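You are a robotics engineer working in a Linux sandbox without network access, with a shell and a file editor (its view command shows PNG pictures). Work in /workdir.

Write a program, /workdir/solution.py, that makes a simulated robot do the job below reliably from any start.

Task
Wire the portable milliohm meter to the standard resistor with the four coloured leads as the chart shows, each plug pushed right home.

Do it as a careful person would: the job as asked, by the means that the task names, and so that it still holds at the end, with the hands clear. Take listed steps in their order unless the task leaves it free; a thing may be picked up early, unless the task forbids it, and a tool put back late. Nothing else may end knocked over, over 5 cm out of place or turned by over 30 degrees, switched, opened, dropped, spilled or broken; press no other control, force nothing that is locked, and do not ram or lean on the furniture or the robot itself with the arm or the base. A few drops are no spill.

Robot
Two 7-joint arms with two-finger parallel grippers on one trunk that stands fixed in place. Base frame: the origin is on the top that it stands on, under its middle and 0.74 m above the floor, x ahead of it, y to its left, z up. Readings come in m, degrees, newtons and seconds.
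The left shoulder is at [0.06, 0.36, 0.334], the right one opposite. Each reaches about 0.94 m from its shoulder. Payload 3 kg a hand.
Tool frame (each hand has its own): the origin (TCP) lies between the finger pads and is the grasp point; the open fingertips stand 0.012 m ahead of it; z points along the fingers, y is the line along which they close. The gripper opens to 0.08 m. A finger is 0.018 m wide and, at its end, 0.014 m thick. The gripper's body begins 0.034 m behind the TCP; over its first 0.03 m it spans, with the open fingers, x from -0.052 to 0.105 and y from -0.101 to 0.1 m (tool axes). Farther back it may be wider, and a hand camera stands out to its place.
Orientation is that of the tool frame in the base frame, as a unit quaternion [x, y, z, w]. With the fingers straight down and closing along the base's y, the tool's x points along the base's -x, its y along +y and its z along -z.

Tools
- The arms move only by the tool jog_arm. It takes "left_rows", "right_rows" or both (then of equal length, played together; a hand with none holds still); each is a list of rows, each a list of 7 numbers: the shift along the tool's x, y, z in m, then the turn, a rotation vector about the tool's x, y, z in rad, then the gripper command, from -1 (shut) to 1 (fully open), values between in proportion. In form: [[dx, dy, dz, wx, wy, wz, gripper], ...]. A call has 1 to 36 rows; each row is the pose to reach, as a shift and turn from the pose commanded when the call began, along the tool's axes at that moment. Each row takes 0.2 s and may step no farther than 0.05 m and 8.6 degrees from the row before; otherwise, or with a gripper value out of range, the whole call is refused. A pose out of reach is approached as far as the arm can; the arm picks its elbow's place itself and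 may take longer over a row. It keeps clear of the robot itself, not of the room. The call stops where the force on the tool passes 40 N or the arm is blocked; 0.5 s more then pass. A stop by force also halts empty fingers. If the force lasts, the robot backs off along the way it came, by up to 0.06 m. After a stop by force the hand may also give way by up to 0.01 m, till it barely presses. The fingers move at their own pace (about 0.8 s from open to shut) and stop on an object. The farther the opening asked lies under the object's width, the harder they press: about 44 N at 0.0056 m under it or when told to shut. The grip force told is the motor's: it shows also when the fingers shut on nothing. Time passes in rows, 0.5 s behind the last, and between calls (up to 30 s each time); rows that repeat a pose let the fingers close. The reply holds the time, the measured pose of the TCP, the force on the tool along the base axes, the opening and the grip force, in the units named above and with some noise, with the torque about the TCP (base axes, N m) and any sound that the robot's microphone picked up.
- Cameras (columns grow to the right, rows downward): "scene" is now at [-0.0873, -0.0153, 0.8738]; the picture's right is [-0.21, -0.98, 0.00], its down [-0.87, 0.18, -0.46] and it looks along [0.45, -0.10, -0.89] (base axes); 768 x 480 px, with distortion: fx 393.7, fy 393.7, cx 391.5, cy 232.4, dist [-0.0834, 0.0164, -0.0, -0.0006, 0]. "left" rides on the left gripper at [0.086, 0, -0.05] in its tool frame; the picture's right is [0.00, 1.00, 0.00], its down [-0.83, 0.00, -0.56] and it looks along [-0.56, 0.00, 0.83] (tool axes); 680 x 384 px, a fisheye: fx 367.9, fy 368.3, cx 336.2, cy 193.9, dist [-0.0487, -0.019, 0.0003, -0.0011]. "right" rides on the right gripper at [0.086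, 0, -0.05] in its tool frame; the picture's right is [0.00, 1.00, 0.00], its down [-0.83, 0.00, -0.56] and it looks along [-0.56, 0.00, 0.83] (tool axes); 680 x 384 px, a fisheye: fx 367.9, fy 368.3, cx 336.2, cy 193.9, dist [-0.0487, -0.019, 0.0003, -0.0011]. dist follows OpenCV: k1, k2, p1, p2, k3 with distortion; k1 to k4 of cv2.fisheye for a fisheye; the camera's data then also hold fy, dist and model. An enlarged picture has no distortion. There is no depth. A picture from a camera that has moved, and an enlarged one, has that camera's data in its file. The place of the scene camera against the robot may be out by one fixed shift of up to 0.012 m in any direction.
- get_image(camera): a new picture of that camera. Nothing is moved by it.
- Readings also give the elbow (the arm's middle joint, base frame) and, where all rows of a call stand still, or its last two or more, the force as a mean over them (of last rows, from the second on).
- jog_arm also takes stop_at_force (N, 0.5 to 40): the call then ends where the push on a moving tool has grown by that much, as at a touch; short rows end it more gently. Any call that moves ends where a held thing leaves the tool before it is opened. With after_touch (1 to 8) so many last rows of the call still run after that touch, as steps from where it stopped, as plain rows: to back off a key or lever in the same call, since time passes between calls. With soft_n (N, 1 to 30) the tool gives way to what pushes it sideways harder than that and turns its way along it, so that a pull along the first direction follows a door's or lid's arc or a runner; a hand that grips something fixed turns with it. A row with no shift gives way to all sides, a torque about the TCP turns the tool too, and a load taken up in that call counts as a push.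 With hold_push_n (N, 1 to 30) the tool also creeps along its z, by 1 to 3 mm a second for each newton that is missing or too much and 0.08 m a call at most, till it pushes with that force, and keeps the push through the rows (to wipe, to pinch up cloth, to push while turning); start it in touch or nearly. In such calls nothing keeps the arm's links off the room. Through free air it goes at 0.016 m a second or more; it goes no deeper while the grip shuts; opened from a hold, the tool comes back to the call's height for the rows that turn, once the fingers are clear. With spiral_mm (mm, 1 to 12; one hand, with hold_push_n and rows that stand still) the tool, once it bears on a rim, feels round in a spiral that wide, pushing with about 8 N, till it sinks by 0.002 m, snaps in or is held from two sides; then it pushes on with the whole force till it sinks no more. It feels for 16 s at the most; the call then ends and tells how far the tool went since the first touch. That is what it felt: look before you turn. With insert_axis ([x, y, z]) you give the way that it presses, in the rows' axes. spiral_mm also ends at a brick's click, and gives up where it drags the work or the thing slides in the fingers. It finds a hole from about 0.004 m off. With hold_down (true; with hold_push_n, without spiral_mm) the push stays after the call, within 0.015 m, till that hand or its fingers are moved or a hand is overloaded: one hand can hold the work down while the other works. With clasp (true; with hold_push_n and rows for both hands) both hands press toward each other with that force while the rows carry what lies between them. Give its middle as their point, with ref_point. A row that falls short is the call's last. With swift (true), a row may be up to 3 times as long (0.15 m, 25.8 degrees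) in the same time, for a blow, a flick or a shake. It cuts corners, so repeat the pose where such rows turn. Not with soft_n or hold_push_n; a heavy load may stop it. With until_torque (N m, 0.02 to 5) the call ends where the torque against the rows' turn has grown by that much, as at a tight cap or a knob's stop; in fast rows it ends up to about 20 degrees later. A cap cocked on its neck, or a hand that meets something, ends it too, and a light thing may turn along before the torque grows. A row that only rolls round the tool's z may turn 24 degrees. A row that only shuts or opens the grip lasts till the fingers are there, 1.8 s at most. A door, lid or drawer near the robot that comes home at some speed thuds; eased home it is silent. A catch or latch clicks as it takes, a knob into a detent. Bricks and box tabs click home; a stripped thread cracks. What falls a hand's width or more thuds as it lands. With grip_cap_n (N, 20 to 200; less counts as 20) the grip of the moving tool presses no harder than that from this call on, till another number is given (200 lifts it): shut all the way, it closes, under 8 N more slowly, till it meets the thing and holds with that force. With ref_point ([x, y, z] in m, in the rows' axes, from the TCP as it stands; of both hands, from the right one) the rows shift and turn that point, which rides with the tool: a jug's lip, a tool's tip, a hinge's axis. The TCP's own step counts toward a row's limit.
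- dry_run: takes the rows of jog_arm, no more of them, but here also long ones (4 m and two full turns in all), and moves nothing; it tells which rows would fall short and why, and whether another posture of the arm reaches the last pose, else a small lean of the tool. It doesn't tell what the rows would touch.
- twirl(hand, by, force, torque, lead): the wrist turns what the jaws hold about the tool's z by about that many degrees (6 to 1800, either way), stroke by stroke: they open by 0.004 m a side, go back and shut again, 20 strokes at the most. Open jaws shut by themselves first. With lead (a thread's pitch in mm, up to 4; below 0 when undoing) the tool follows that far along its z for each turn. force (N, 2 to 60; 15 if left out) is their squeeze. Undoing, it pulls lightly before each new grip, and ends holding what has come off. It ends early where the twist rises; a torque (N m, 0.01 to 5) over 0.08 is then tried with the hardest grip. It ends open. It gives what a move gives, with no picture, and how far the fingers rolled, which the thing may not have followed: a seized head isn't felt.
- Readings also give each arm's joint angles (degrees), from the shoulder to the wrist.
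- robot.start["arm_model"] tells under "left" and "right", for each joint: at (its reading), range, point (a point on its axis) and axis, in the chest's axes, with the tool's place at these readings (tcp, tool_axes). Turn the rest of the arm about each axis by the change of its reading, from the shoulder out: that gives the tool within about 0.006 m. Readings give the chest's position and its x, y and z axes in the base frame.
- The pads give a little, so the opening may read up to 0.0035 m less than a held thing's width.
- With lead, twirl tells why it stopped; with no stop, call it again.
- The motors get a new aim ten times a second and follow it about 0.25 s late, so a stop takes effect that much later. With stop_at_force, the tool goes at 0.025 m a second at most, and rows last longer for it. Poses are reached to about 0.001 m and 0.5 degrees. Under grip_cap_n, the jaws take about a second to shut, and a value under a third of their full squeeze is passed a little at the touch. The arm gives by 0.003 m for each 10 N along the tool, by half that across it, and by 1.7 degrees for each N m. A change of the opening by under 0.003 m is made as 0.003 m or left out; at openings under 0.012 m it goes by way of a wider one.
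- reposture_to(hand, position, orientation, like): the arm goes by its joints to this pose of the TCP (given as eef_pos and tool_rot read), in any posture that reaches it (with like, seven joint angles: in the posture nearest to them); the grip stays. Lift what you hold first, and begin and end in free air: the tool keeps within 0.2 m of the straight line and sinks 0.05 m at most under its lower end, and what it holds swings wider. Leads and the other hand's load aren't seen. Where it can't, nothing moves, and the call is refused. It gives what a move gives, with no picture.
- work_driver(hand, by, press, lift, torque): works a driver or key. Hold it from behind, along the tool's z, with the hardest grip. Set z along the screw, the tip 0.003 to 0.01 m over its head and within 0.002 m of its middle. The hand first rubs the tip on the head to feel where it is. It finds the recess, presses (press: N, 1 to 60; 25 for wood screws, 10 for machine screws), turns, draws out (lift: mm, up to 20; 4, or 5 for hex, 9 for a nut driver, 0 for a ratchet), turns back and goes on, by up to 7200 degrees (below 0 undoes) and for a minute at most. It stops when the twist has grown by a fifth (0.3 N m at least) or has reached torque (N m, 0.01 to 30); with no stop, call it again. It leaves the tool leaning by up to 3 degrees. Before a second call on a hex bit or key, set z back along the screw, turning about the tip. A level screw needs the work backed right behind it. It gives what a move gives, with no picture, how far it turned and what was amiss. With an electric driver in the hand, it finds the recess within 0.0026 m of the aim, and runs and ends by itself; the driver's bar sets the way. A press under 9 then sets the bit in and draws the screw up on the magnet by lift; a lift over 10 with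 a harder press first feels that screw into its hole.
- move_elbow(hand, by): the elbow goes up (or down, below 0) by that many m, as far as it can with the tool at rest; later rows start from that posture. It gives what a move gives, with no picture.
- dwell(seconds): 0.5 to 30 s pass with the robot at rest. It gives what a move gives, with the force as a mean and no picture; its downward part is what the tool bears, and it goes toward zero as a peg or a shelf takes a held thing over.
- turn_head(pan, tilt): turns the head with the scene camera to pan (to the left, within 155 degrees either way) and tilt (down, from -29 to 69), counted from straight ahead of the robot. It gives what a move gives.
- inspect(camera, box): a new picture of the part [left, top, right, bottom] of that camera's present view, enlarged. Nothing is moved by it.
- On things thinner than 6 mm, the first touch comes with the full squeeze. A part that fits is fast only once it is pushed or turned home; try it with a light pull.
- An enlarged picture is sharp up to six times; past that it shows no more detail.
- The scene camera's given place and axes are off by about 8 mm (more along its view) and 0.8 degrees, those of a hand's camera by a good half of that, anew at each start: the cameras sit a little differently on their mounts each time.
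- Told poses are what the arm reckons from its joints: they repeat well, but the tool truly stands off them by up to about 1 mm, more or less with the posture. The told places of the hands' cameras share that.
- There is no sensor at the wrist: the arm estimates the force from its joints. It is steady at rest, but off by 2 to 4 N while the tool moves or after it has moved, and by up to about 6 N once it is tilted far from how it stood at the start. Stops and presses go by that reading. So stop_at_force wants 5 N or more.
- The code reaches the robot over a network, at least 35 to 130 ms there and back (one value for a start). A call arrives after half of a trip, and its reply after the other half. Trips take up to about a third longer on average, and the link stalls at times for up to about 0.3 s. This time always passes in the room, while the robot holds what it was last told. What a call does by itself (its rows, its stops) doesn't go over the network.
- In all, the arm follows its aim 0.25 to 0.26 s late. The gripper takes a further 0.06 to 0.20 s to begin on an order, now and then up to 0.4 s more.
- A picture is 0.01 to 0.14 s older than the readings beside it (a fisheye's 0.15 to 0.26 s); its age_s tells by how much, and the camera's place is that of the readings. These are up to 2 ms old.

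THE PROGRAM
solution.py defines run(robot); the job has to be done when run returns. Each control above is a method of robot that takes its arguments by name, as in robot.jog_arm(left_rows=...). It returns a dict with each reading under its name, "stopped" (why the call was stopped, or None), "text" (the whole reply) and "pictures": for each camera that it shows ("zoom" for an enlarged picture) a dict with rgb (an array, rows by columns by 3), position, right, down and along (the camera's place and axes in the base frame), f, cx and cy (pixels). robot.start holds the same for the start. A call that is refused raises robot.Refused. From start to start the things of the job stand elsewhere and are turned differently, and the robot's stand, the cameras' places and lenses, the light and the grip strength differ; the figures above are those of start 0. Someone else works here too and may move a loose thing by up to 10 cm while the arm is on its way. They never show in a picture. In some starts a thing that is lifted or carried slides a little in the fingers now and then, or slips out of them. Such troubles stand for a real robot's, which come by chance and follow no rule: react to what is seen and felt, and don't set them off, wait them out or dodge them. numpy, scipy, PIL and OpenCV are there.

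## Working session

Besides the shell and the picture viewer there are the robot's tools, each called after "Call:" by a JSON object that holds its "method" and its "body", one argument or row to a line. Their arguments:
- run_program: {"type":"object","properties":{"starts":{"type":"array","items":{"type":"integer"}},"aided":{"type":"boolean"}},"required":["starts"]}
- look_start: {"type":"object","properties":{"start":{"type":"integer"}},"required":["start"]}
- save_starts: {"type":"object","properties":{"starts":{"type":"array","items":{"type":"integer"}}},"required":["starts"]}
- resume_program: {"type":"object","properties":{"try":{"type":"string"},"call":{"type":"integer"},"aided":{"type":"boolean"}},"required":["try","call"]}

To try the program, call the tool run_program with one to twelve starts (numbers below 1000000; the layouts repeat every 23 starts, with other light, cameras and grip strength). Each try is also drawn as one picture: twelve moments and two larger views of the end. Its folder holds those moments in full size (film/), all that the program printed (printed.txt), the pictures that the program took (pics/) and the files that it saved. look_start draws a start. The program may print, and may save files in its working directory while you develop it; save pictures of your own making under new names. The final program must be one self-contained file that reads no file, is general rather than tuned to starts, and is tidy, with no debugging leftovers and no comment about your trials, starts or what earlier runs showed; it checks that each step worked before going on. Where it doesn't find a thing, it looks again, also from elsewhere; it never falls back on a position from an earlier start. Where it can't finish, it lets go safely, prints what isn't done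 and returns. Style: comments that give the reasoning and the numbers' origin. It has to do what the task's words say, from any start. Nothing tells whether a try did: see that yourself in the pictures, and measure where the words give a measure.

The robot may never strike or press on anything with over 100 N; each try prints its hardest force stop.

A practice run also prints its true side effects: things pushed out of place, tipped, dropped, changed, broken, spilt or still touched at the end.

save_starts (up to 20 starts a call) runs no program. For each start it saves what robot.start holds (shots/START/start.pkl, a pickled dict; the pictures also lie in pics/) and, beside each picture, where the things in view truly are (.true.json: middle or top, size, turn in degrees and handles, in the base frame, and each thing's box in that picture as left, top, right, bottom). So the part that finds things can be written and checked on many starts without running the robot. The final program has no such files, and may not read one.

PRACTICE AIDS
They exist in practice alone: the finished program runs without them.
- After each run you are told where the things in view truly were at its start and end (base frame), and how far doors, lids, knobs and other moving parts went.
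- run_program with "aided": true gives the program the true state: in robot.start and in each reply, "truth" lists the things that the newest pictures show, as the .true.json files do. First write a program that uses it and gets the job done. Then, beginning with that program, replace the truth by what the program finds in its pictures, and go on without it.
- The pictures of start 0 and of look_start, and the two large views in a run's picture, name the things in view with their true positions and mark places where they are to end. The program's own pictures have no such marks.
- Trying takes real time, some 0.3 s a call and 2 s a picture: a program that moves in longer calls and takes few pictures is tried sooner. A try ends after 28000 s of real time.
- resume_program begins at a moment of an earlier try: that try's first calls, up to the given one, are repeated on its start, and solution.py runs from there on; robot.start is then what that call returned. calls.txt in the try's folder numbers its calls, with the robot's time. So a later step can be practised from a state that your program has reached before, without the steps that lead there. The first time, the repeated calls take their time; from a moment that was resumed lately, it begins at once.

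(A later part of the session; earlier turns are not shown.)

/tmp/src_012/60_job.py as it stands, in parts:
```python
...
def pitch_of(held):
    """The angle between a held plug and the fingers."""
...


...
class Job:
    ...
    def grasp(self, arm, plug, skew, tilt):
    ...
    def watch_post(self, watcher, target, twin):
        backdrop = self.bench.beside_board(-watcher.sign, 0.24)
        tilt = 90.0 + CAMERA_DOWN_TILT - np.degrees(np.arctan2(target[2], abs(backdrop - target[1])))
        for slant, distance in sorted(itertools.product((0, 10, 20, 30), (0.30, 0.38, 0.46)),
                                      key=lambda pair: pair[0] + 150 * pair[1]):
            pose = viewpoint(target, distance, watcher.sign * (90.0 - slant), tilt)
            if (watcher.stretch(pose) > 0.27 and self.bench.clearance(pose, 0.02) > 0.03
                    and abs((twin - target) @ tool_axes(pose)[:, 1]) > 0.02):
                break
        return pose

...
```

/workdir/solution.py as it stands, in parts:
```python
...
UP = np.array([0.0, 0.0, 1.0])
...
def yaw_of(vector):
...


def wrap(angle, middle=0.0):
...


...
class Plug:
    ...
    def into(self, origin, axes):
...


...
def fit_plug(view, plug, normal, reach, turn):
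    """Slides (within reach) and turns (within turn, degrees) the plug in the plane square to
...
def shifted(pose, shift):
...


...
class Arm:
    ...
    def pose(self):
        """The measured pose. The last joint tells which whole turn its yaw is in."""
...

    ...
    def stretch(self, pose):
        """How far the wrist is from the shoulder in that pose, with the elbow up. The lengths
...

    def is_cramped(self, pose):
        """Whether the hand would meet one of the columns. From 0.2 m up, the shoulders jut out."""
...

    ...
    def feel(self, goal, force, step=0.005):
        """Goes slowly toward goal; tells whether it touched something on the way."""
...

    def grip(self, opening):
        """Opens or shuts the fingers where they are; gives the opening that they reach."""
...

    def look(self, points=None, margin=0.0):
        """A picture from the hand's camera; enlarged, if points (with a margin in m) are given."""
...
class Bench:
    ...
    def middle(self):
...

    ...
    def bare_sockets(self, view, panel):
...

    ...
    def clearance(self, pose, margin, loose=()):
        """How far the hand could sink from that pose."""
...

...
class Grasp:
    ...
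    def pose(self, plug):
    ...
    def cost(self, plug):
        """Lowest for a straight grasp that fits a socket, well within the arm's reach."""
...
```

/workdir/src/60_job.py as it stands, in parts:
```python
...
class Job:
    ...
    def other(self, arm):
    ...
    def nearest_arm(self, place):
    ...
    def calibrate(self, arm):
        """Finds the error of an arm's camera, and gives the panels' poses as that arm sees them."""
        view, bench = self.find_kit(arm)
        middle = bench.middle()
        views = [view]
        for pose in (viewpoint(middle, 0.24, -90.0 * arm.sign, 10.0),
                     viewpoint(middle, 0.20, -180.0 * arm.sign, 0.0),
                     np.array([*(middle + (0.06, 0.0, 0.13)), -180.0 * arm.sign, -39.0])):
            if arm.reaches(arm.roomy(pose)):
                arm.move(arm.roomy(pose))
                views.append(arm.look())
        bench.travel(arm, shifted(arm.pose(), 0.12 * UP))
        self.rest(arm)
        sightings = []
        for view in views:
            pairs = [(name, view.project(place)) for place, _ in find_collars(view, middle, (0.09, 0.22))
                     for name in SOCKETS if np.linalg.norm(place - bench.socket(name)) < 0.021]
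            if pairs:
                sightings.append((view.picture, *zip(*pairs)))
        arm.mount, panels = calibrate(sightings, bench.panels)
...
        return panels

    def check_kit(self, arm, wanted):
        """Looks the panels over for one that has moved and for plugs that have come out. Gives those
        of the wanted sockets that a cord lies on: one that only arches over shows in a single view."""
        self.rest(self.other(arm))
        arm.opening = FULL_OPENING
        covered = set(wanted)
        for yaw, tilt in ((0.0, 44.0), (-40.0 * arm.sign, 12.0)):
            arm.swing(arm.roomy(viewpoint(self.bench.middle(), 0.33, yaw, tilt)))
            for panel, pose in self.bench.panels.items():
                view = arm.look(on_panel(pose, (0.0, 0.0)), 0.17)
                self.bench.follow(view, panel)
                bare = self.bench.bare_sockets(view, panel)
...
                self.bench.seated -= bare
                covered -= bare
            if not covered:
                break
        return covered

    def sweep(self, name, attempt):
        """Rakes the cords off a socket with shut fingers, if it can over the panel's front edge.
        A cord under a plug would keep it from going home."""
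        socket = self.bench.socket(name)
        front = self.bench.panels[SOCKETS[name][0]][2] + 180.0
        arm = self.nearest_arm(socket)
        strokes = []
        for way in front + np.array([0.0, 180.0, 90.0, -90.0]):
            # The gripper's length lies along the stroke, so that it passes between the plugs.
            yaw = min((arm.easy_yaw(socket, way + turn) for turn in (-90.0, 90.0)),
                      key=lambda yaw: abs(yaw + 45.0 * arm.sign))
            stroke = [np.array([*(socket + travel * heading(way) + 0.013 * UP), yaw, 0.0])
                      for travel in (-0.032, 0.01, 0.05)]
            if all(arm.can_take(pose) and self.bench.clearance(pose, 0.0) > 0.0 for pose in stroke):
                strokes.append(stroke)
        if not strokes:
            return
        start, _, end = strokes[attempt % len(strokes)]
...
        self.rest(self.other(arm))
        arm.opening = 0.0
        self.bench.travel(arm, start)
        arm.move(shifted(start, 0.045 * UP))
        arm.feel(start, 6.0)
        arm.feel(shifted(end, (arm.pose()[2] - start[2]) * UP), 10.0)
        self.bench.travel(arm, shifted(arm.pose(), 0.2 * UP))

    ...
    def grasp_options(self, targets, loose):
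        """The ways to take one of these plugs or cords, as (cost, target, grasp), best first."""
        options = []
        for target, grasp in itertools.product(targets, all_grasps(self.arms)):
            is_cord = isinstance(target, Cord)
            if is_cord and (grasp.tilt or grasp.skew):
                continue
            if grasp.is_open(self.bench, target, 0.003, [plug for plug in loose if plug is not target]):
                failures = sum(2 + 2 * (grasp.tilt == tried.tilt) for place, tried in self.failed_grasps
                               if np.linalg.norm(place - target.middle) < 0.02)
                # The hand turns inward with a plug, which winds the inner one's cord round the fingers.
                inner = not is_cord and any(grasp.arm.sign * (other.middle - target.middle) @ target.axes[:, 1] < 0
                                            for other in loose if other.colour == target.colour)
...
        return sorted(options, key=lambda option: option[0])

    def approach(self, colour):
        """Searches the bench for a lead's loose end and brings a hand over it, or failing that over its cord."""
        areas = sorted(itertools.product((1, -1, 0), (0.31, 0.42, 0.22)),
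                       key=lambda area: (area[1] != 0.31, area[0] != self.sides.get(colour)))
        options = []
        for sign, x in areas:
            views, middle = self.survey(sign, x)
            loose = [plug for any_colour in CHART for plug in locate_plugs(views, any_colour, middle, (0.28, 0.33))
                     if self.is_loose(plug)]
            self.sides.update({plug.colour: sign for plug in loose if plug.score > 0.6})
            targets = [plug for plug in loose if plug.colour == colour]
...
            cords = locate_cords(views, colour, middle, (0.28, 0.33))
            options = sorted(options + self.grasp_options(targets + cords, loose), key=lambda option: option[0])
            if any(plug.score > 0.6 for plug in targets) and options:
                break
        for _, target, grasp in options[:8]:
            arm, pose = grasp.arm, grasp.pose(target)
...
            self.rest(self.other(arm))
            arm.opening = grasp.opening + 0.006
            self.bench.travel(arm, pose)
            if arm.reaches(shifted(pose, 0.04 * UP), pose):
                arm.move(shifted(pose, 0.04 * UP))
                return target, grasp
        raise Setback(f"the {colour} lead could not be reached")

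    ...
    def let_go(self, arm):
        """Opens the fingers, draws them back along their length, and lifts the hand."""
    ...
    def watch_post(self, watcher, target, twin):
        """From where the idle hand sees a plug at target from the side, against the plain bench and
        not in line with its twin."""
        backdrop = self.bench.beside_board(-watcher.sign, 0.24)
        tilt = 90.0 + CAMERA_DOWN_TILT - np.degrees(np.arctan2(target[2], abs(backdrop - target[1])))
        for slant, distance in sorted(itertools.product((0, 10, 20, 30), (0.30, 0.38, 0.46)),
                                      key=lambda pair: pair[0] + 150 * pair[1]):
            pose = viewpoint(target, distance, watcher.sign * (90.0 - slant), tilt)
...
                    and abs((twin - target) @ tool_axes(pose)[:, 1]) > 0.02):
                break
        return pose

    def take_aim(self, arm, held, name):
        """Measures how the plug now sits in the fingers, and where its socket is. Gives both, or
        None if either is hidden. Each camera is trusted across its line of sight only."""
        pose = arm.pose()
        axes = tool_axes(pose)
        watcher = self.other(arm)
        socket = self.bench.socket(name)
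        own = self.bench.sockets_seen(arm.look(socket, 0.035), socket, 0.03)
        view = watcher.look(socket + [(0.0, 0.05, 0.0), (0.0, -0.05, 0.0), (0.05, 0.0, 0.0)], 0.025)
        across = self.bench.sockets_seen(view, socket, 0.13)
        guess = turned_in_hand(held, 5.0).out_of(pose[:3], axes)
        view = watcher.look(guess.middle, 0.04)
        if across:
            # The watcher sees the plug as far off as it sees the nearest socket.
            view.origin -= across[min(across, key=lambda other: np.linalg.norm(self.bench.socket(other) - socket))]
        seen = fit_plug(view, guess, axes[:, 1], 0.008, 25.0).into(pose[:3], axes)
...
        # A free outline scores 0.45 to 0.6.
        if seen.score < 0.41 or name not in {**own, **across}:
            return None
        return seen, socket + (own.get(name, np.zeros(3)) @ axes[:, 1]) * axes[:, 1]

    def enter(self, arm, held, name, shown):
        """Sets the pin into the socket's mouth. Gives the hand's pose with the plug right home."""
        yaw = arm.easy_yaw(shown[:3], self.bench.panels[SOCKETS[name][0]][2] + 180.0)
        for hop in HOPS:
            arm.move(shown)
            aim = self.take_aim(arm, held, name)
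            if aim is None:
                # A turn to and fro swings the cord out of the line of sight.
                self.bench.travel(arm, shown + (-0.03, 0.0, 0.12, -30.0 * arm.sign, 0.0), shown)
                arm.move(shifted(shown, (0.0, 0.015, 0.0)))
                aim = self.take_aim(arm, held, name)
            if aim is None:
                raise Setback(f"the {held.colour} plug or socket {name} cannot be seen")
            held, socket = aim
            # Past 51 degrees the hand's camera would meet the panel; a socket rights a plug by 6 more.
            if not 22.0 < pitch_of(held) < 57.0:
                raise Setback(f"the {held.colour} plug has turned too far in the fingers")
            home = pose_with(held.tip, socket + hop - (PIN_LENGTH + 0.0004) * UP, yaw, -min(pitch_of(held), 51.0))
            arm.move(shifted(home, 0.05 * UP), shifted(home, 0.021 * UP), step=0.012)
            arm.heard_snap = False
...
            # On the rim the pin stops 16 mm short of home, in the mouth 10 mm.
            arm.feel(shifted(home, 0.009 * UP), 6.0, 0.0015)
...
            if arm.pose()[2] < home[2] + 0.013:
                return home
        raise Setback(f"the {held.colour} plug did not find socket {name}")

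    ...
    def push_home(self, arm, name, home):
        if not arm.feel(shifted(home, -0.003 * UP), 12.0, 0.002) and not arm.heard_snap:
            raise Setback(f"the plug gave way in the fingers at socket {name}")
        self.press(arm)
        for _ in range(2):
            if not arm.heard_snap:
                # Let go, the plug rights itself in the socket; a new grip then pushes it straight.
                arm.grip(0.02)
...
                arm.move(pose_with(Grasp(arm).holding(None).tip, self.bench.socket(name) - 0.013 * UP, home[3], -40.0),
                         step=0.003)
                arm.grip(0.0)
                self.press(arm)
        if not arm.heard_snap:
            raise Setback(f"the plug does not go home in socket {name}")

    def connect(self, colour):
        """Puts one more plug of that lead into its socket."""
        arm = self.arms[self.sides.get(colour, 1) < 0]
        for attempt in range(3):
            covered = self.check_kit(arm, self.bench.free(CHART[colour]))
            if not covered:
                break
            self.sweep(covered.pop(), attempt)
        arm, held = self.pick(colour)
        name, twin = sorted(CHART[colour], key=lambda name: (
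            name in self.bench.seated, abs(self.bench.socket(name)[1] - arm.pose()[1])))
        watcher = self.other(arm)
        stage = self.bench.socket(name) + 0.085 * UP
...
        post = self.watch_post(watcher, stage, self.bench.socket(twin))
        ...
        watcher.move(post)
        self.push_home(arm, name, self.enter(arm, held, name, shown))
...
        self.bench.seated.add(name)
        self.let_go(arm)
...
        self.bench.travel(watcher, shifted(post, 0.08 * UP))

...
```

```bash
cd /workdir; python3 - <<'E'
p='src/60_job.py'; s=open(p).read()
def after(line,new):
    global s
    assert s.count(line)==1,(line,s.count(line))
    i=s.index(line); j=s.index('\n',i+len(line)-1); k=s.rfind('\n',0,i)+1
    ind=s[k:len(s[:k])+len(s[k:j])-len(s[k:j].lstrip())]
    s=s[:j+1]+ind+'#@ '+new+'\n'+s[j+1:]
s=s.replace('''                options.append((grasp.cost(target) + 8 * (1 - target.score) + failures + inner + 11 * is_cord,
                                target, grasp))''','''                across = grasp.arm is not self.nearest_arm(target.middle)
                options.append((grasp.cost(target) + 8 * (1 - target.score) + failures + inner + 4.5 * across
                                + 11 * is_cord, target, grasp))''')
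s=s.replace('''            if (watcher.stretch(pose) > 0.27 and self.bench.clearance(pose, 0.02) > 0.03
''','''            if (watcher.stretch(pose) > 0.27 and not watcher.is_cramped(pose) and self.bench.clearance(pose, 0.02) > 0.03
''')
after("arm.mount, panels = calibrate(sightings, bench.panels)",'print("CAL", arm.mount, panels, [len(s[1]) for s in sightings])')
after("bare = self.bench.bare_sockets(view, panel)",'print("MOVED" if np.any(self.bench.panels[panel] != pose) else "OUT" if bare & self.bench.seated else "BARE", sorted(bare), self.bench.panels[panel])')
after("start, _, end = strokes[attempt % len(strokes)]",'print("SWEEP", name, len(strokes), start, end)')
after("targets = [plug for plug in loose if plug.colour == colour]",'print("SURVEY", sign, x, [(p.colour, p.middle.round(3).tolist(), round(yaw_of(-p.axis)), round(p.score, 2)) for p in loose])')
after("arm, pose = grasp.arm, grasp.pose(target)",'print("OPTION" if grasp.fits_socket else "TOW", type(target).__name__, round(_, 1), target.middle.round(3), arm.side, grasp.turn, grasp.tilt)')
after("watcher = self.other(arm)\n        stage",'print("=====", colour, name, arm.side)')
after("seen = fit_plug(view, guess, axes[:, 1], 0.008, 25.0).into(pose[:3], axes)",'print("SEEN %.0f s%.0f" % (pitch_of(seen), seen.score * 100), (seen.middle[::2] * 1000).round(1), "own", [(v * 1000).round(1)[:2] for n, v in own.items()], "acr", len(across))')
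after("arm.feel(shifted(home, 0.009 * UP), 6.0, 0.0015)",'print("LEFT", ((arm.pose() - home)[:3] * 1000).round(1))')
after("arm.heard_snap = False\n",'arm.look(socket + 0.012 * UP, 0.018); self.other(arm).look(socket + 0.02 * UP, 0.035)')
after("self.push_home(arm, name, self.enter(arm, held, name, shown))",'print("HOME z", arm.pose()[2])')
after("self.bench.seated.add(name)\n        self.let_go(arm)",'watcher.look(stage - 0.065 * UP, 0.04)')
after("arm.grip(0.02)\n",'print("NO SNAP", ((arm.pose() - home)[:3] * 1000).round(1))')
open(p,'w').write(s)
E
grep -n -B1 -A1 "#@" src/60_job.py | cut -c1-110
cat > dev/mk.sh <<'E'
#!/bin/bash
# usage: mk.sh [extra files]; builds the practice solution.  mk.sh final: the clean one
cd /workdir
if [ "$1" = final ]; then cat src/[0-9]*.py | grep -v '^ *#@' > solution.py
else cat src/[0-9]*.py "$@" dev/wrap.py | sed 's/^\( *\)#@ /\1/' > solution.py; fi
python3 -m py_compile solution.py && wc -l solution.py
E
cat > dev/sum.sh <<'E'
#!/bin/bash
# usage: sum.sh NNN  -> one line per plug
cd /workdir
for d in runs/$1_start*; do echo "--- $d"; grep "=====\|^SEEN\|^LEFT\|^Setb\|^NO \|^REFUSED\|^Traceback\|Error\|^Not done\|^WALL\|^TOW\|^SWEEP\|^MOVED\|^OUT" $d/printed.txt | sed -E 's/array//g; s/ +/ /g; s/[()]//g; s/\x27//g; s/\[ /[/g; s/ \]/]/g' | uniq | tr '\n' ';' | sed 's/=====/\n/g' | cut -c1-${2:-420}; echo; done
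E
bash dev/mk.sh
```

```text
78-        arm.mount, panels = calibrate(sightings, bench.panels)
79:        #@ print("CAL", arm.mount, panels, [len(s[1]) for s in sightings])
80-        return panels
--
93-                bare = self.bench.bare_sockets(view, panel)
94:                #@ print("MOVED" if np.any(self.bench.panels[panel] != pose) else "OUT" if bare & self.benc
95-                self.bench.seated -= bare
--
118-        start, _, end = strokes[attempt % len(strokes)]
119:        #@ print("SWEEP", name, len(strokes), start, end)
120-        self.rest(self.other(arm))
--
183-            targets = [plug for plug in loose if plug.colour == colour]
184:            #@ print("SURVEY", sign, x, [(p.colour, p.middle.round(3).tolist(), round(yaw_of(-p.axis)), ro
185-            cords = locate_cords(views, colour, middle, (0.28, 0.33))
--
190-            arm, pose = grasp.arm, grasp.pose(target)
191:            #@ print("OPTION" if grasp.fits_socket else "TOW", type(target).__name__, round(_, 1), target.
192-            self.rest(self.other(arm))
--
324-        seen = fit_plug(view, guess, axes[:, 1], 0.008, 25.0).into(pose[:3], axes)
325:        #@ print("SEEN %.0f s%.0f" % (pitch_of(seen), seen.score * 100), (seen.middle[::2] * 1000).round(1
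326-        # A free outline scores 0.45 to 0.6.
--
350-            arm.heard_snap = False
351:            #@ arm.look(socket + 0.012 * UP, 0.018); self.other(arm).look(socket + 0.02 * UP, 0.035)
352-            # On the rim the pin stops 16 mm short of home, in the mouth 10 mm.
353-            arm.feel(shifted(home, 0.009 * UP), 6.0, 0.0015)
354:            #@ print("LEFT", ((arm.pose() - home)[:3] * 1000).round(1))
355-            if arm.pose()[2] < home[2] + 0.013:
--
377-                arm.grip(0.02)
378:                #@ print("NO SNAP", ((arm.pose() - home)[:3] * 1000).round(1))
379-                arm.move(pose_with(Grasp(arm).holding(None).tip, self.bench.socket(name) - 0.013 * UP, hom
--
398-        stage = self.bench.socket(name) + 0.085 * UP
399:        #@ print("=====", colour, name, arm.side)
400-        post = self.watch_post(watcher, stage, self.bench.socket(twin))
--
407-        self.push_home(arm, name, self.enter(arm, held, name, shown))
408:        #@ print("HOME z", arm.pose()[2])
409-        self.bench.seated.add(name)
410-        self.let_go(arm)
411:        #@ watcher.look(stage - 0.065 * UP, 0.04)
412-        self.bench.travel(watcher, shifted(post, 0.08 * UP))
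1349 solution.py
```

```bash
cd /workdir && ls src dev && wc -l src/*.py solution.py && cat src/60_job.py
```

```text
dev:
base0.py
cam0.py
e1.py
e2.py
e3.py
e4.py
e5.py
e6.py
e7.py
e8.py
kin0.py
lib.py
mk.sh
mont.py
mounts8.pkl
sum.sh
t1.py
t10.py
t11.py
t12.py
t13.py
t14.py
t2.py
t3.py
t4.py
t5.py
t6.py
t7.py
t8.py
t9.py
wrap.py

src:
10_geometry.py
20_sockets.py
30_plugs.py
40_arms.py
50_bench.py
55_grasps.py
60_job.py
   112 src/10_geometry.py
   133 src/20_sockets.py
   214 src/30_plugs.py
   205 src/40_arms.py
    92 src/50_bench.py
    65 src/55_grasps.py
   463 src/60_job.py
  1349 solution.py
  2633 total


# ---------------------------------------------------------------------------- the job

# The hand works from behind a socket, so the resistor's front row (yellow, green) comes first.
ORDER = ("yellow", "green", "black", "red")
MOST_SETBACKS = 8
# Where the pin is tried, from the aim: a socket draws it in from about 1 mm off.
HOPS = 0.0013 * np.array([(0, 0, 0), (0, 1, 0), (0, -1, 0), (-1, 0, 0), (1, 0, 0)])
# A plug takes up to about 25 N.
PUSH_FORCE = 30.0


class Job:
    def __init__(self, robot):
        readings = dict(robot.start)
        self.arms = [Arm(robot, readings, side) for side in ("left", "right")]
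        self.troubles = (Setback, robot.Refused)
        self.bench = None
        self.sides = {}
        self.surveys = {}
        self.failed_grasps = []
        self.in_hand = None
        self.setbacks = dict.fromkeys(ORDER, 0)

    def other(self, arm):
        return self.arms[arm is self.arms[0]]

    def nearest_arm(self, place):
        return self.arms[int(place[1] < self.bench.beside_board(0, 0.0))]

    def rest(self, arm):
        """Takes an arm out to its own side, where it leaves the other the whole board."""
        pose = np.array([*(arm.base + 0.36 * heading(arm.sign * 65.0)), arm.sign * 65.0, 20.0])
        if not arm.is_at(pose):
            arm.swing(pose)

    # ------------------------------------------------------------------------ the kit

    def prepare(self):
        for arm in self.arms:
            # The hands start as low as the chart's top, and a swing may dip by 5 cm.
            arm.move(shifted(arm.pose(), max(0.35 - arm.pose()[2], 0.0) * UP))
            self.rest(arm)
        found = [self.calibrate(arm) for arm in self.arms]
        self.bench = Bench({name: (found[0][name] + found[1][name]) / 2 for name in PANEL_HALF})

    def find_kit(self, arm):
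        """Searches the part of the bench that both arms reach."""
        for x, y in ((0.32, -0.10), (0.28, -0.22), (0.36, 0.05), (0.45, -0.10), (0.30, 0.20)):
            arm.swing(viewpoint([x, y, PANEL_HEIGHT], 0.33, 0.0, CAMERA_DOWN_TILT))
            view = arm.look()
            collars = find_collars(view, (x, y), (0.18, 0.36))
            panels = {name: find_panel(view, collars, name) for name in PANEL_HALF}
            if all(pose is not None for pose in panels.values()):
                return view, Bench(panels)
        raise Setback("the meter and the resistor were not found")

    def calibrate(self, arm):
        """Finds the error of an arm's camera, and gives the panels' poses as that arm sees them."""
        view, bench = self.find_kit(arm)
        middle = bench.middle()
        views = [view]
        for pose in (viewpoint(middle, 0.24, -90.0 * arm.sign, 10.0),
                     viewpoint(middle, 0.20, -180.0 * arm.sign, 0.0),
                     np.array([*(middle + (0.06, 0.0, 0.13)), -180.0 * arm.sign, -39.0])):
            if arm.reaches(arm.roomy(pose)):
                arm.move(arm.roomy(pose))
                views.append(arm.look())
        bench.travel(arm, shifted(arm.pose(), 0.12 * UP))
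        self.rest(arm)
        sightings = []
        for view in views:
            pairs = [(name, view.project(place)) for place, _ in find_collars(view, middle, (0.09, 0.22))
                     for name in SOCKETS if np.linalg.norm(place - bench.socket(name)) < 0.021]
            if pairs:
                sightings.append((view.picture, *zip(*pairs)))
        arm.mount, panels = calibrate(sightings, bench.panels)
        #@ print("CAL", arm.mount, panels, [len(s[1]) for s in sightings])
        return panels

    def check_kit(self, arm, wanted):
        """Looks the panels over for one that has moved and for plugs that have come out. Gives those
        of the wanted sockets that a cord lies on: one that only arches over shows in a single view."""
        self.rest(self.other(arm))
        arm.opening = FULL_OPENING
        covered = set(wanted)
        for yaw, tilt in ((0.0, 44.0), (-40.0 * arm.sign, 12.0)):
            arm.swing(arm.roomy(viewpoint(self.bench.middle(), 0.33, yaw, tilt)))
            for panel, pose in self.bench.panels.items():
                view = arm.look(on_panel(pose, (0.0, 0.0)), 0.17)
                self.bench.follow(view, panel)
                bare = self.bench.bare_sockets(view, panel)
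                #@ print("MOVED" if np.any(self.bench.panels[panel] != pose) else "OUT" if bare & self.bench.seated else "BARE", sorted(bare), self.bench.panels[panel])
                self.bench.seated -= bare
                covered -= bare
            if not covered:
                break
        return covered

    def sweep(self, name, attempt):
        """Rakes the cords off a socket with shut fingers, if it can over the panel's front edge.
        A cord under a plug would keep it from going home."""
        socket = self.bench.socket(name)
        front = self.bench.panels[SOCKETS[name][0]][2] + 180.0
        arm = self.nearest_arm(socket)
        strokes = []
        for way in front + np.array([0.0, 180.0, 90.0, -90.0]):
            # The gripper's length lies along the stroke, so that it passes between the plugs.
            yaw = min((arm.easy_yaw(socket, way + turn) for turn in (-90.0, 90.0)),
                      key=lambda yaw: abs(yaw + 45.0 * arm.sign))
            stroke = [np.array([*(socket + travel * heading(way) + 0.013 * UP), yaw, 0.0])
                      for travel in (-0.032, 0.01, 0.05)]
            if all(arm.can_take(pose) and self.bench.clearance(pose, 0.0) > 0.0 for pose in stroke):
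                strokes.append(stroke)
        if not strokes:
            return
        start, _, end = strokes[attempt % len(strokes)]
        #@ print("SWEEP", name, len(strokes), start, end)
        self.rest(self.other(arm))
        arm.opening = 0.0
        self.bench.travel(arm, start)
        arm.move(shifted(start, 0.045 * UP))
        arm.feel(start, 6.0)
        arm.feel(shifted(end, (arm.pose()[2] - start[2]) * UP), 10.0)
        self.bench.travel(arm, shifted(arm.pose(), 0.2 * UP))

    # ------------------------------------------------------------------------ taking up a plug

    def survey(self, sign, x):
        """Three views of the bench to the left of the board (sign 1), to its right, or of the kit (0)."""
        arm = self.arms[sign < 0]
        middle = np.array([x, self.bench.beside_board(sign, 0.2), 0.0])
        self.rest(self.other(arm))
        arm.opening = FULL_OPENING
        poses = [arm.roomy(viewpoint(middle + shift, 0.42, 0.0, tilt))
                 for shift, tilt in (((0.05, 0.0, 0.0), 52.0), ((0.0, 0.07, 0.0), 42.0), ((0.0, -0.07, 0.0), 42.0))]
        arm.swing(poses[0])
        views = []
        for pose in poses:
            arm.move(pose)
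            views.append(arm.look())
        self.surveys[sign] = views
        return views, middle

    def is_loose(self, plug):
        """Tells a loose plug from one in its socket, and from marks on the panels' walls. One that
        lies on a known top is set to that top's height, which is surer than the measured one."""
        lying = self.bench.height(plug.middle) + BODY_HALF_WIDTH
        if abs(plug.middle[2] - lying) < 0.0105:
            plug.middle[2] = lying
        return plug.middle[2] >= lying and all(np.linalg.norm((plug.middle - self.bench.socket(name))[:2]) > 0.025
                                               for name in self.bench.seated)

    def grasp_options(self, targets, loose):
        """The ways to take one of these plugs or cords, as (cost, target, grasp), best first."""
        options = []
        for target, grasp in itertools.product(targets, all_grasps(self.arms)):
            is_cord = isinstance(target, Cord)
            if is_cord and (grasp.tilt or grasp.skew):
                continue
            if grasp.is_open(self.bench, target, 0.003, [plug for plug in loose if plug is not target]):
                failures = sum(2 + 2 * (grasp.tilt == tried.tilt) for place, tried in self.failed_grasps
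                               if np.linalg.norm(place - target.middle) < 0.02)
                # The hand turns inward with a plug, which winds the inner one's cord round the fingers.
                inner = not is_cord and any(grasp.arm.sign * (other.middle - target.middle) @ target.axes[:, 1] < 0
                                            for other in loose if other.colour == target.colour)
                across = grasp.arm is not self.nearest_arm(target.middle)
                options.append((grasp.cost(target) + 8 * (1 - target.score) + failures + inner + 4.5 * across
                                + 11 * is_cord, target, grasp))
        return sorted(options, key=lambda option: option[0])

    def approach(self, colour):
        """Searches the bench for a lead's loose end and brings a hand over it, or failing that over its cord."""
        areas = sorted(itertools.product((1, -1, 0), (0.31, 0.42, 0.22)),
                       key=lambda area: (area[1] != 0.31, area[0] != self.sides.get(colour)))
        options = []
        for sign, x in areas:
            views, middle = self.survey(sign, x)
            loose = [plug for any_colour in CHART for plug in locate_plugs(views, any_colour, middle, (0.28, 0.33))
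                     if self.is_loose(plug)]
            self.sides.update({plug.colour: sign for plug in loose if plug.score > 0.6})
            targets = [plug for plug in loose if plug.colour == colour]
            #@ print("SURVEY", sign, x, [(p.colour, p.middle.round(3).tolist(), round(yaw_of(-p.axis)), round(p.score, 2)) for p in loose])
            cords = locate_cords(views, colour, middle, (0.28, 0.33))
            options = sorted(options + self.grasp_options(targets + cords, loose), key=lambda option: option[0])
            if any(plug.score > 0.6 for plug in targets) and options:
                break
        for _, target, grasp in options[:8]:
            arm, pose = grasp.arm, grasp.pose(target)
            #@ print("OPTION" if grasp.fits_socket else "TOW", type(target).__name__, round(_, 1), target.middle.round(3), arm.side, grasp.turn, grasp.tilt)
            self.rest(self.other(arm))
            arm.opening = grasp.opening + 0.006
            self.bench.travel(arm, pose)
            if arm.reaches(shifted(pose, 0.04 * UP), pose):
                arm.move(shifted(pose, 0.04 * UP))
                return target, grasp
        raise Setback(f"the {colour} lead could not be reached")

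    def look_closely(self, arm, plug):
        view = arm.look(plug.middle, 0.05)
        for near in spot_plugs(view, plug.colour, plug.middle, (0.04, 0.04), plug.middle[2]):
            if np.linalg.norm(near.middle - plug.middle) < 0.015 and near.axis @ plug.axis > 0.9:
                return fit_plug(view, near, UP, 0.005, 12.0)
        raise Setback(f"the {plug.colour} plug is not where it was seen")

    def take(self, target, grasp):
        arm = grasp.arm
        self.failed_grasps.append((target.middle, grasp))
        pose = grasp.pose(target if isinstance(target, Cord) else self.look_closely(arm, target))
        arm.opening = grasp.opening
        arm.move(shifted(pose, 0.018 * UP))
        arm.feel(pose, 8.0)
        # Fingers that stand on a cord stop 3 mm short, and still take the plug.
        if arm.pose()[2] > pose[2] + (0.0035 if grasp.fits_socket else 0.007):
            raise Setback(f"something is in the way at the {target.colour} lead")
        if not target.PINCHED[0] < arm.grip(0.0) < target.PINCHED[1]:
            arm.grip(GRASP_OPENING)
            raise Setback(f"the fingers did not close on the {target.colour} lead alone")
        self.failed_grasps.pop()
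        self.in_hand = target, grasp

    def parking_places(self, target):
        """Where the held end of a lead could lie in the open, its cord running straight toward its
        socket. Places that a hand can take it from and that are free of other leads come first."""
        sockets = CHART[target.colour]
        seated = self.bench.seated.intersection(sockets)
        anchor = min((self.bench.socket(name) * (1, 1, 0) for name in seated or sockets),
                     key=lambda socket: np.linalg.norm(socket - target.middle))
        # A cord is 0.49 m long. Of a piece of it, only as much is known to be free as lay stretched out.
        reach = np.linalg.norm(target.middle - anchor) + 0.06 if seated and isinstance(target, Cord) else 0.36
        places = [Plug(target.colour, anchor + min(distance, reach) * heading(sign * bearing) + BODY_HALF_WIDTH * UP,
                       level_axes(heading(sign * bearing)))
                  for bearing, distance, sign in itertools.product((70.0, 85.0, 55.0, 100.0), (0.32, 0.28, 0.36), (1, -1))]

        def drawback(place):
            arm = self.nearest_arm(place.middle)
            patch = level_grid(place.middle, (0.04, 0.03), 0.002, PIN_RADIUS, yaw_of(place.axis))
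            clutter = sum(view.sample(patch, colour_map(view, colour)).mean()
                          for view in self.surveys.get(arm.sign, ()) for colour in CHART if colour != target.colour)
            return not Grasp(arm).is_open(self.bench, place, 0.02), round(clutter / 0.05)

        return sorted(places, key=drawback)

    def lay_down(self):
        target, grasp = self.in_hand
        arm = grasp.arm
        straight = Grasp(arm, grasp.turn - grasp.skew, grasp.tilt)
        self.rest(self.other(arm))
        for place in self.parking_places(target):
            pose = shifted(straight.pose(place), 0.003 * UP)
            if straight.is_open(self.bench, place, 0.01):
                self.bench.travel(arm, pose)
                if arm.reaches(pose):
                    arm.move(shifted(pose, 0.02 * UP))
                    arm.feel(pose, 6.0)
                    break
        self.let_go(arm)

    def let_go(self, arm):
        """Opens the fingers, draws them back along their length, and lifts the hand."""
        self.in_hand = None
        arm.grip(0.022)
        pose = arm.pose()
        back = shifted(pose, -0.04 * tool_axes(pose)[:, 2])
        arm.move(back, self.bench.aloft(arm, shifted(back, 0.15 * UP)))

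    def pick(self, colour):
        """Takes a plug so that it fits a socket; one that lies badly for that is moved first."""
        for _ in range(4):
            target, grasp = self.approach(colour)
            self.take(target, grasp)
            if grasp.fits_socket:
                return grasp.arm, grasp.holding(colour)
            self.lay_down()
        raise Setback(f"the {colour} plug does not come to lie where it can be taken")

    # ------------------------------------------------------------------------ plugging in

    def way_to(self, arm, name, twin, end):
        """The poses by way of which a plug is carried, so that its cord falls where it does no harm."""
        socket, other = self.bench.socket(name), self.bench.socket(twin)
        yaw = arm.easy_yaw(socket, 180.0)
        if twin in self.bench.seated:
            # High behind the first plug, the cord comes off the panels and cannot wind round the
            # fingers. Coming down in front of the board then leaves the slack there.
            front = self.bench.kit[0] - 0.14
            return [np.array([other[0] + 0.05, other[1], 0.39, yaw, -40.0]),
                    np.array([front, 0.75 * other[1] + 0.25 * socket[1], 0.35, yaw, -40.0]),
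                    np.array([front, 0.3 * other[1] + 0.7 * socket[1], TRAVEL_HEIGHT, yaw, -40.0]), end]
        # The first plug draws the second away from the arm's foot, into the open beside the board.
        y = self.bench.beside_board(self.nearest_arm(socket).sign, 0.2)
        return [np.array([0.53, y, 0.34, 0.4 * yaw, 0.0]),
                np.array([socket[0] + 0.08, 0.7 * y + 0.3 * socket[1], TRAVEL_HEIGHT, 0.9 * yaw, -40.0])]

    def watch_post(self, watcher, target, twin):
        """From where the idle hand sees a plug at target from the side, against the plain bench and
        not in line with its twin."""
        backdrop = self.bench.beside_board(-watcher.sign, 0.24)
        tilt = 90.0 + CAMERA_DOWN_TILT - np.degrees(np.arctan2(target[2], abs(backdrop - target[1])))
        for slant, distance in sorted(itertools.product((0, 10, 20, 30), (0.30, 0.38, 0.46)),
                                      key=lambda pair: pair[0] + 150 * pair[1]):
            pose = viewpoint(target, distance, watcher.sign * (90.0 - slant), tilt)
            if (watcher.stretch(pose) > 0.27 and not watcher.is_cramped(pose) and self.bench.clearance(pose, 0.02) > 0.03
                    and abs((twin - target) @ tool_axes(pose)[:, 1]) > 0.02):
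                break
        return pose

    def take_aim(self, arm, held, name):
        """Measures how the plug now sits in the fingers, and where its socket is. Gives both, or
        None if either is hidden. Each camera is trusted across its line of sight only."""
        pose = arm.pose()
        axes = tool_axes(pose)
        watcher = self.other(arm)
        socket = self.bench.socket(name)
        own = self.bench.sockets_seen(arm.look(socket, 0.035), socket, 0.03)
        view = watcher.look(socket + [(0.0, 0.05, 0.0), (0.0, -0.05, 0.0), (0.05, 0.0, 0.0)], 0.025)
        across = self.bench.sockets_seen(view, socket, 0.13)
        guess = turned_in_hand(held, 5.0).out_of(pose[:3], axes)
        view = watcher.look(guess.middle, 0.04)
        if across:
            # The watcher sees the plug as far off as it sees the nearest socket.
            view.origin -= across[min(across, key=lambda other: np.linalg.norm(self.bench.socket(other) - socket))]
        seen = fit_plug(view, guess, axes[:, 1], 0.008, 25.0).into(pose[:3], axes)
        #@ print("SEEN %.0f s%.0f" % (pitch_of(seen), seen.score * 100), (seen.middle[::2] * 1000).round(1), "own", [(v * 1000).round(1)[:2] for n, v in own.items()], "acr", len(across))
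        # A free outline scores 0.45 to 0.6.
        if seen.score < 0.41 or name not in {**own, **across}:
            return None
        return seen, socket + (own.get(name, np.zeros(3)) @ axes[:, 1]) * axes[:, 1]

    def enter(self, arm, held, name, shown):
        """Sets the pin into the socket's mouth. Gives the hand's pose with the plug right home."""
        yaw = arm.easy_yaw(shown[:3], self.bench.panels[SOCKETS[name][0]][2] + 180.0)
        for hop in HOPS:
            arm.move(shown)
            aim = self.take_aim(arm, held, name)
            if aim is None:
                # A turn to and fro swings the cord out of the line of sight.
                self.bench.travel(arm, shown + (-0.03, 0.0, 0.12, -30.0 * arm.sign, 0.0), shown)
                arm.move(shifted(shown, (0.0, 0.015, 0.0)))
                aim = self.take_aim(arm, held, name)
            if aim is None:
                raise Setback(f"the {held.colour} plug or socket {name} cannot be seen")
            held, socket = aim
            # Past 51 degrees the hand's camera would meet the panel; a socket rights a plug by 6 more.
            if not 22.0 < pitch_of(held) < 57.0:
                raise Setback(f"the {held.colour} plug has turned too far in the fingers")
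            home = pose_with(held.tip, socket + hop - (PIN_LENGTH + 0.0004) * UP, yaw, -min(pitch_of(held), 51.0))
            arm.move(shifted(home, 0.05 * UP), shifted(home, 0.021 * UP), step=0.012)
            arm.heard_snap = False
            #@ arm.look(socket + 0.012 * UP, 0.018); self.other(arm).look(socket + 0.02 * UP, 0.035)
            # On the rim the pin stops 16 mm short of home, in the mouth 10 mm.
            arm.feel(shifted(home, 0.009 * UP), 6.0, 0.0015)
            #@ print("LEFT", ((arm.pose() - home)[:3] * 1000).round(1))
            if arm.pose()[2] < home[2] + 0.013:
                return home
        raise Setback(f"the {held.colour} plug did not find socket {name}")

    def press(self, arm):
        """Pushes straight down until the hand sinks no more, then takes most of the load off."""
        downward = (-UP @ tool_axes(arm.pose())).tolist()
        for _ in range(4):
            before = arm.pose()[2]
            arm.jog(np.zeros((6, 6)), hold_push_n=PUSH_FORCE, insert_axis=downward)
            if before - arm.pose()[2] < 0.0004:
                break
        # Leaning as it does, the arm gives by about 0.2 mm for each newton.
        arm.jog(arm.rows([shifted(arm.pose(), 0.00021 * max(arm.reading("contact_force")[2] - 3.0, 0.0) * UP)]))

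    def push_home(self, arm, name, home):
        if not arm.feel(shifted(home, -0.003 * UP), 12.0, 0.002) and not arm.heard_snap:
            raise Setback(f"the plug gave way in the fingers at socket {name}")
        self.press(arm)
        for _ in range(2):
            if not arm.heard_snap:
                # Let go, the plug rights itself in the socket; a new grip then pushes it straight.
                arm.grip(0.02)
                #@ print("NO SNAP", ((arm.pose() - home)[:3] * 1000).round(1))
                arm.move(pose_with(Grasp(arm).holding(None).tip, self.bench.socket(name) - 0.013 * UP, home[3], -40.0),
                         step=0.003)
                arm.grip(0.0)
                self.press(arm)
        if not arm.heard_snap:
            raise Setback(f"the plug does not go home in socket {name}")

    def connect(self, colour):
        """Puts one more plug of that lead into its socket."""
        arm = self.arms[self.sides.get(colour, 1) < 0]
        for attempt in range(3):
            covered = self.check_kit(arm, self.bench.free(CHART[colour]))
            if not covered:
                break
            self.sweep(covered.pop(), attempt)
        arm, held = self.pick(colour)
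        name, twin = sorted(CHART[colour], key=lambda name: (
            name in self.bench.seated, abs(self.bench.socket(name)[1] - arm.pose()[1])))
        watcher = self.other(arm)
        stage = self.bench.socket(name) + 0.085 * UP
        #@ print("=====", colour, name, arm.side)
        post = self.watch_post(watcher, stage, self.bench.socket(twin))
        shown = pose_with(held.middle, stage, arm.easy_yaw(stage, post[3] + 90.0 * watcher.sign), -pitch_of(held))
        self.bench.travel(arm, *self.way_to(arm, name, twin, shown))
        arm.move(shown)
        watcher.opening = FULL_OPENING
        watcher.swing(watcher.roomy(shifted(post, 0.08 * UP)))
        watcher.move(post)
        self.push_home(arm, name, self.enter(arm, held, name, shown))
        #@ print("HOME z", arm.pose()[2])
        self.bench.seated.add(name)
        self.let_go(arm)
        #@ watcher.look(stage - 0.065 * UP, 0.04)
        self.bench.travel(watcher, shifted(post, 0.08 * UP))

    # ------------------------------------------------------------------------ seeing it through

    def attempt(self, step, *arguments):
        """Runs a step and tells whether it worked."""
        try:
            step(*arguments)
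        except self.troubles as trouble:
            print(f"Setback: {trouble}")
            return False
        return True

    def lift(self, arm):
        arm.move(shifted(arm.pose(), 0.025 * UP), step=0.005)
        self.bench.travel(arm, shifted(arm.pose(), max(0.28 - arm.pose()[2], 0.0) * UP))

    def clear_hands(self):
        """After a setback: lifts both hands, and lays down what one of them still holds."""
        for arm in self.arms:
            if arm.reading("width") < Cord.PINCHED[0]:
                arm.opening = GRASP_OPENING
            self.attempt(self.lift, arm)
        if self.in_hand:
            arm = self.in_hand[1].arm
            if arm.opening == 0.0 and not self.attempt(self.lay_down):
                self.attempt(self.let_go, arm)
            self.in_hand = None

    def unfinished(self):
        return [colour for colour in ORDER if self.bench is None or self.bench.free(CHART[colour])]

    def wire(self):
        while True:
            colours = [colour for colour in self.unfinished() if self.setbacks[colour] < MOST_SETBACKS]
            if not colours:
                return
            if not self.attempt(self.connect, colours[0]):
                self.setbacks[colours[0]] += 1
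                self.clear_hands()
            if not self.unfinished():
                self.attempt(self.check_kit, self.arms[0], ())


def run(robot):
    job = Job(robot)
    if job.attempt(job.prepare) or job.attempt(job.prepare):
        job.wire()
    for arm in job.arms:
        job.attempt(job.rest, arm)
    for colour in job.unfinished():
        print("Not done: the {} lead does not join {} and {}.".format(colour, *CHART[colour]))
```

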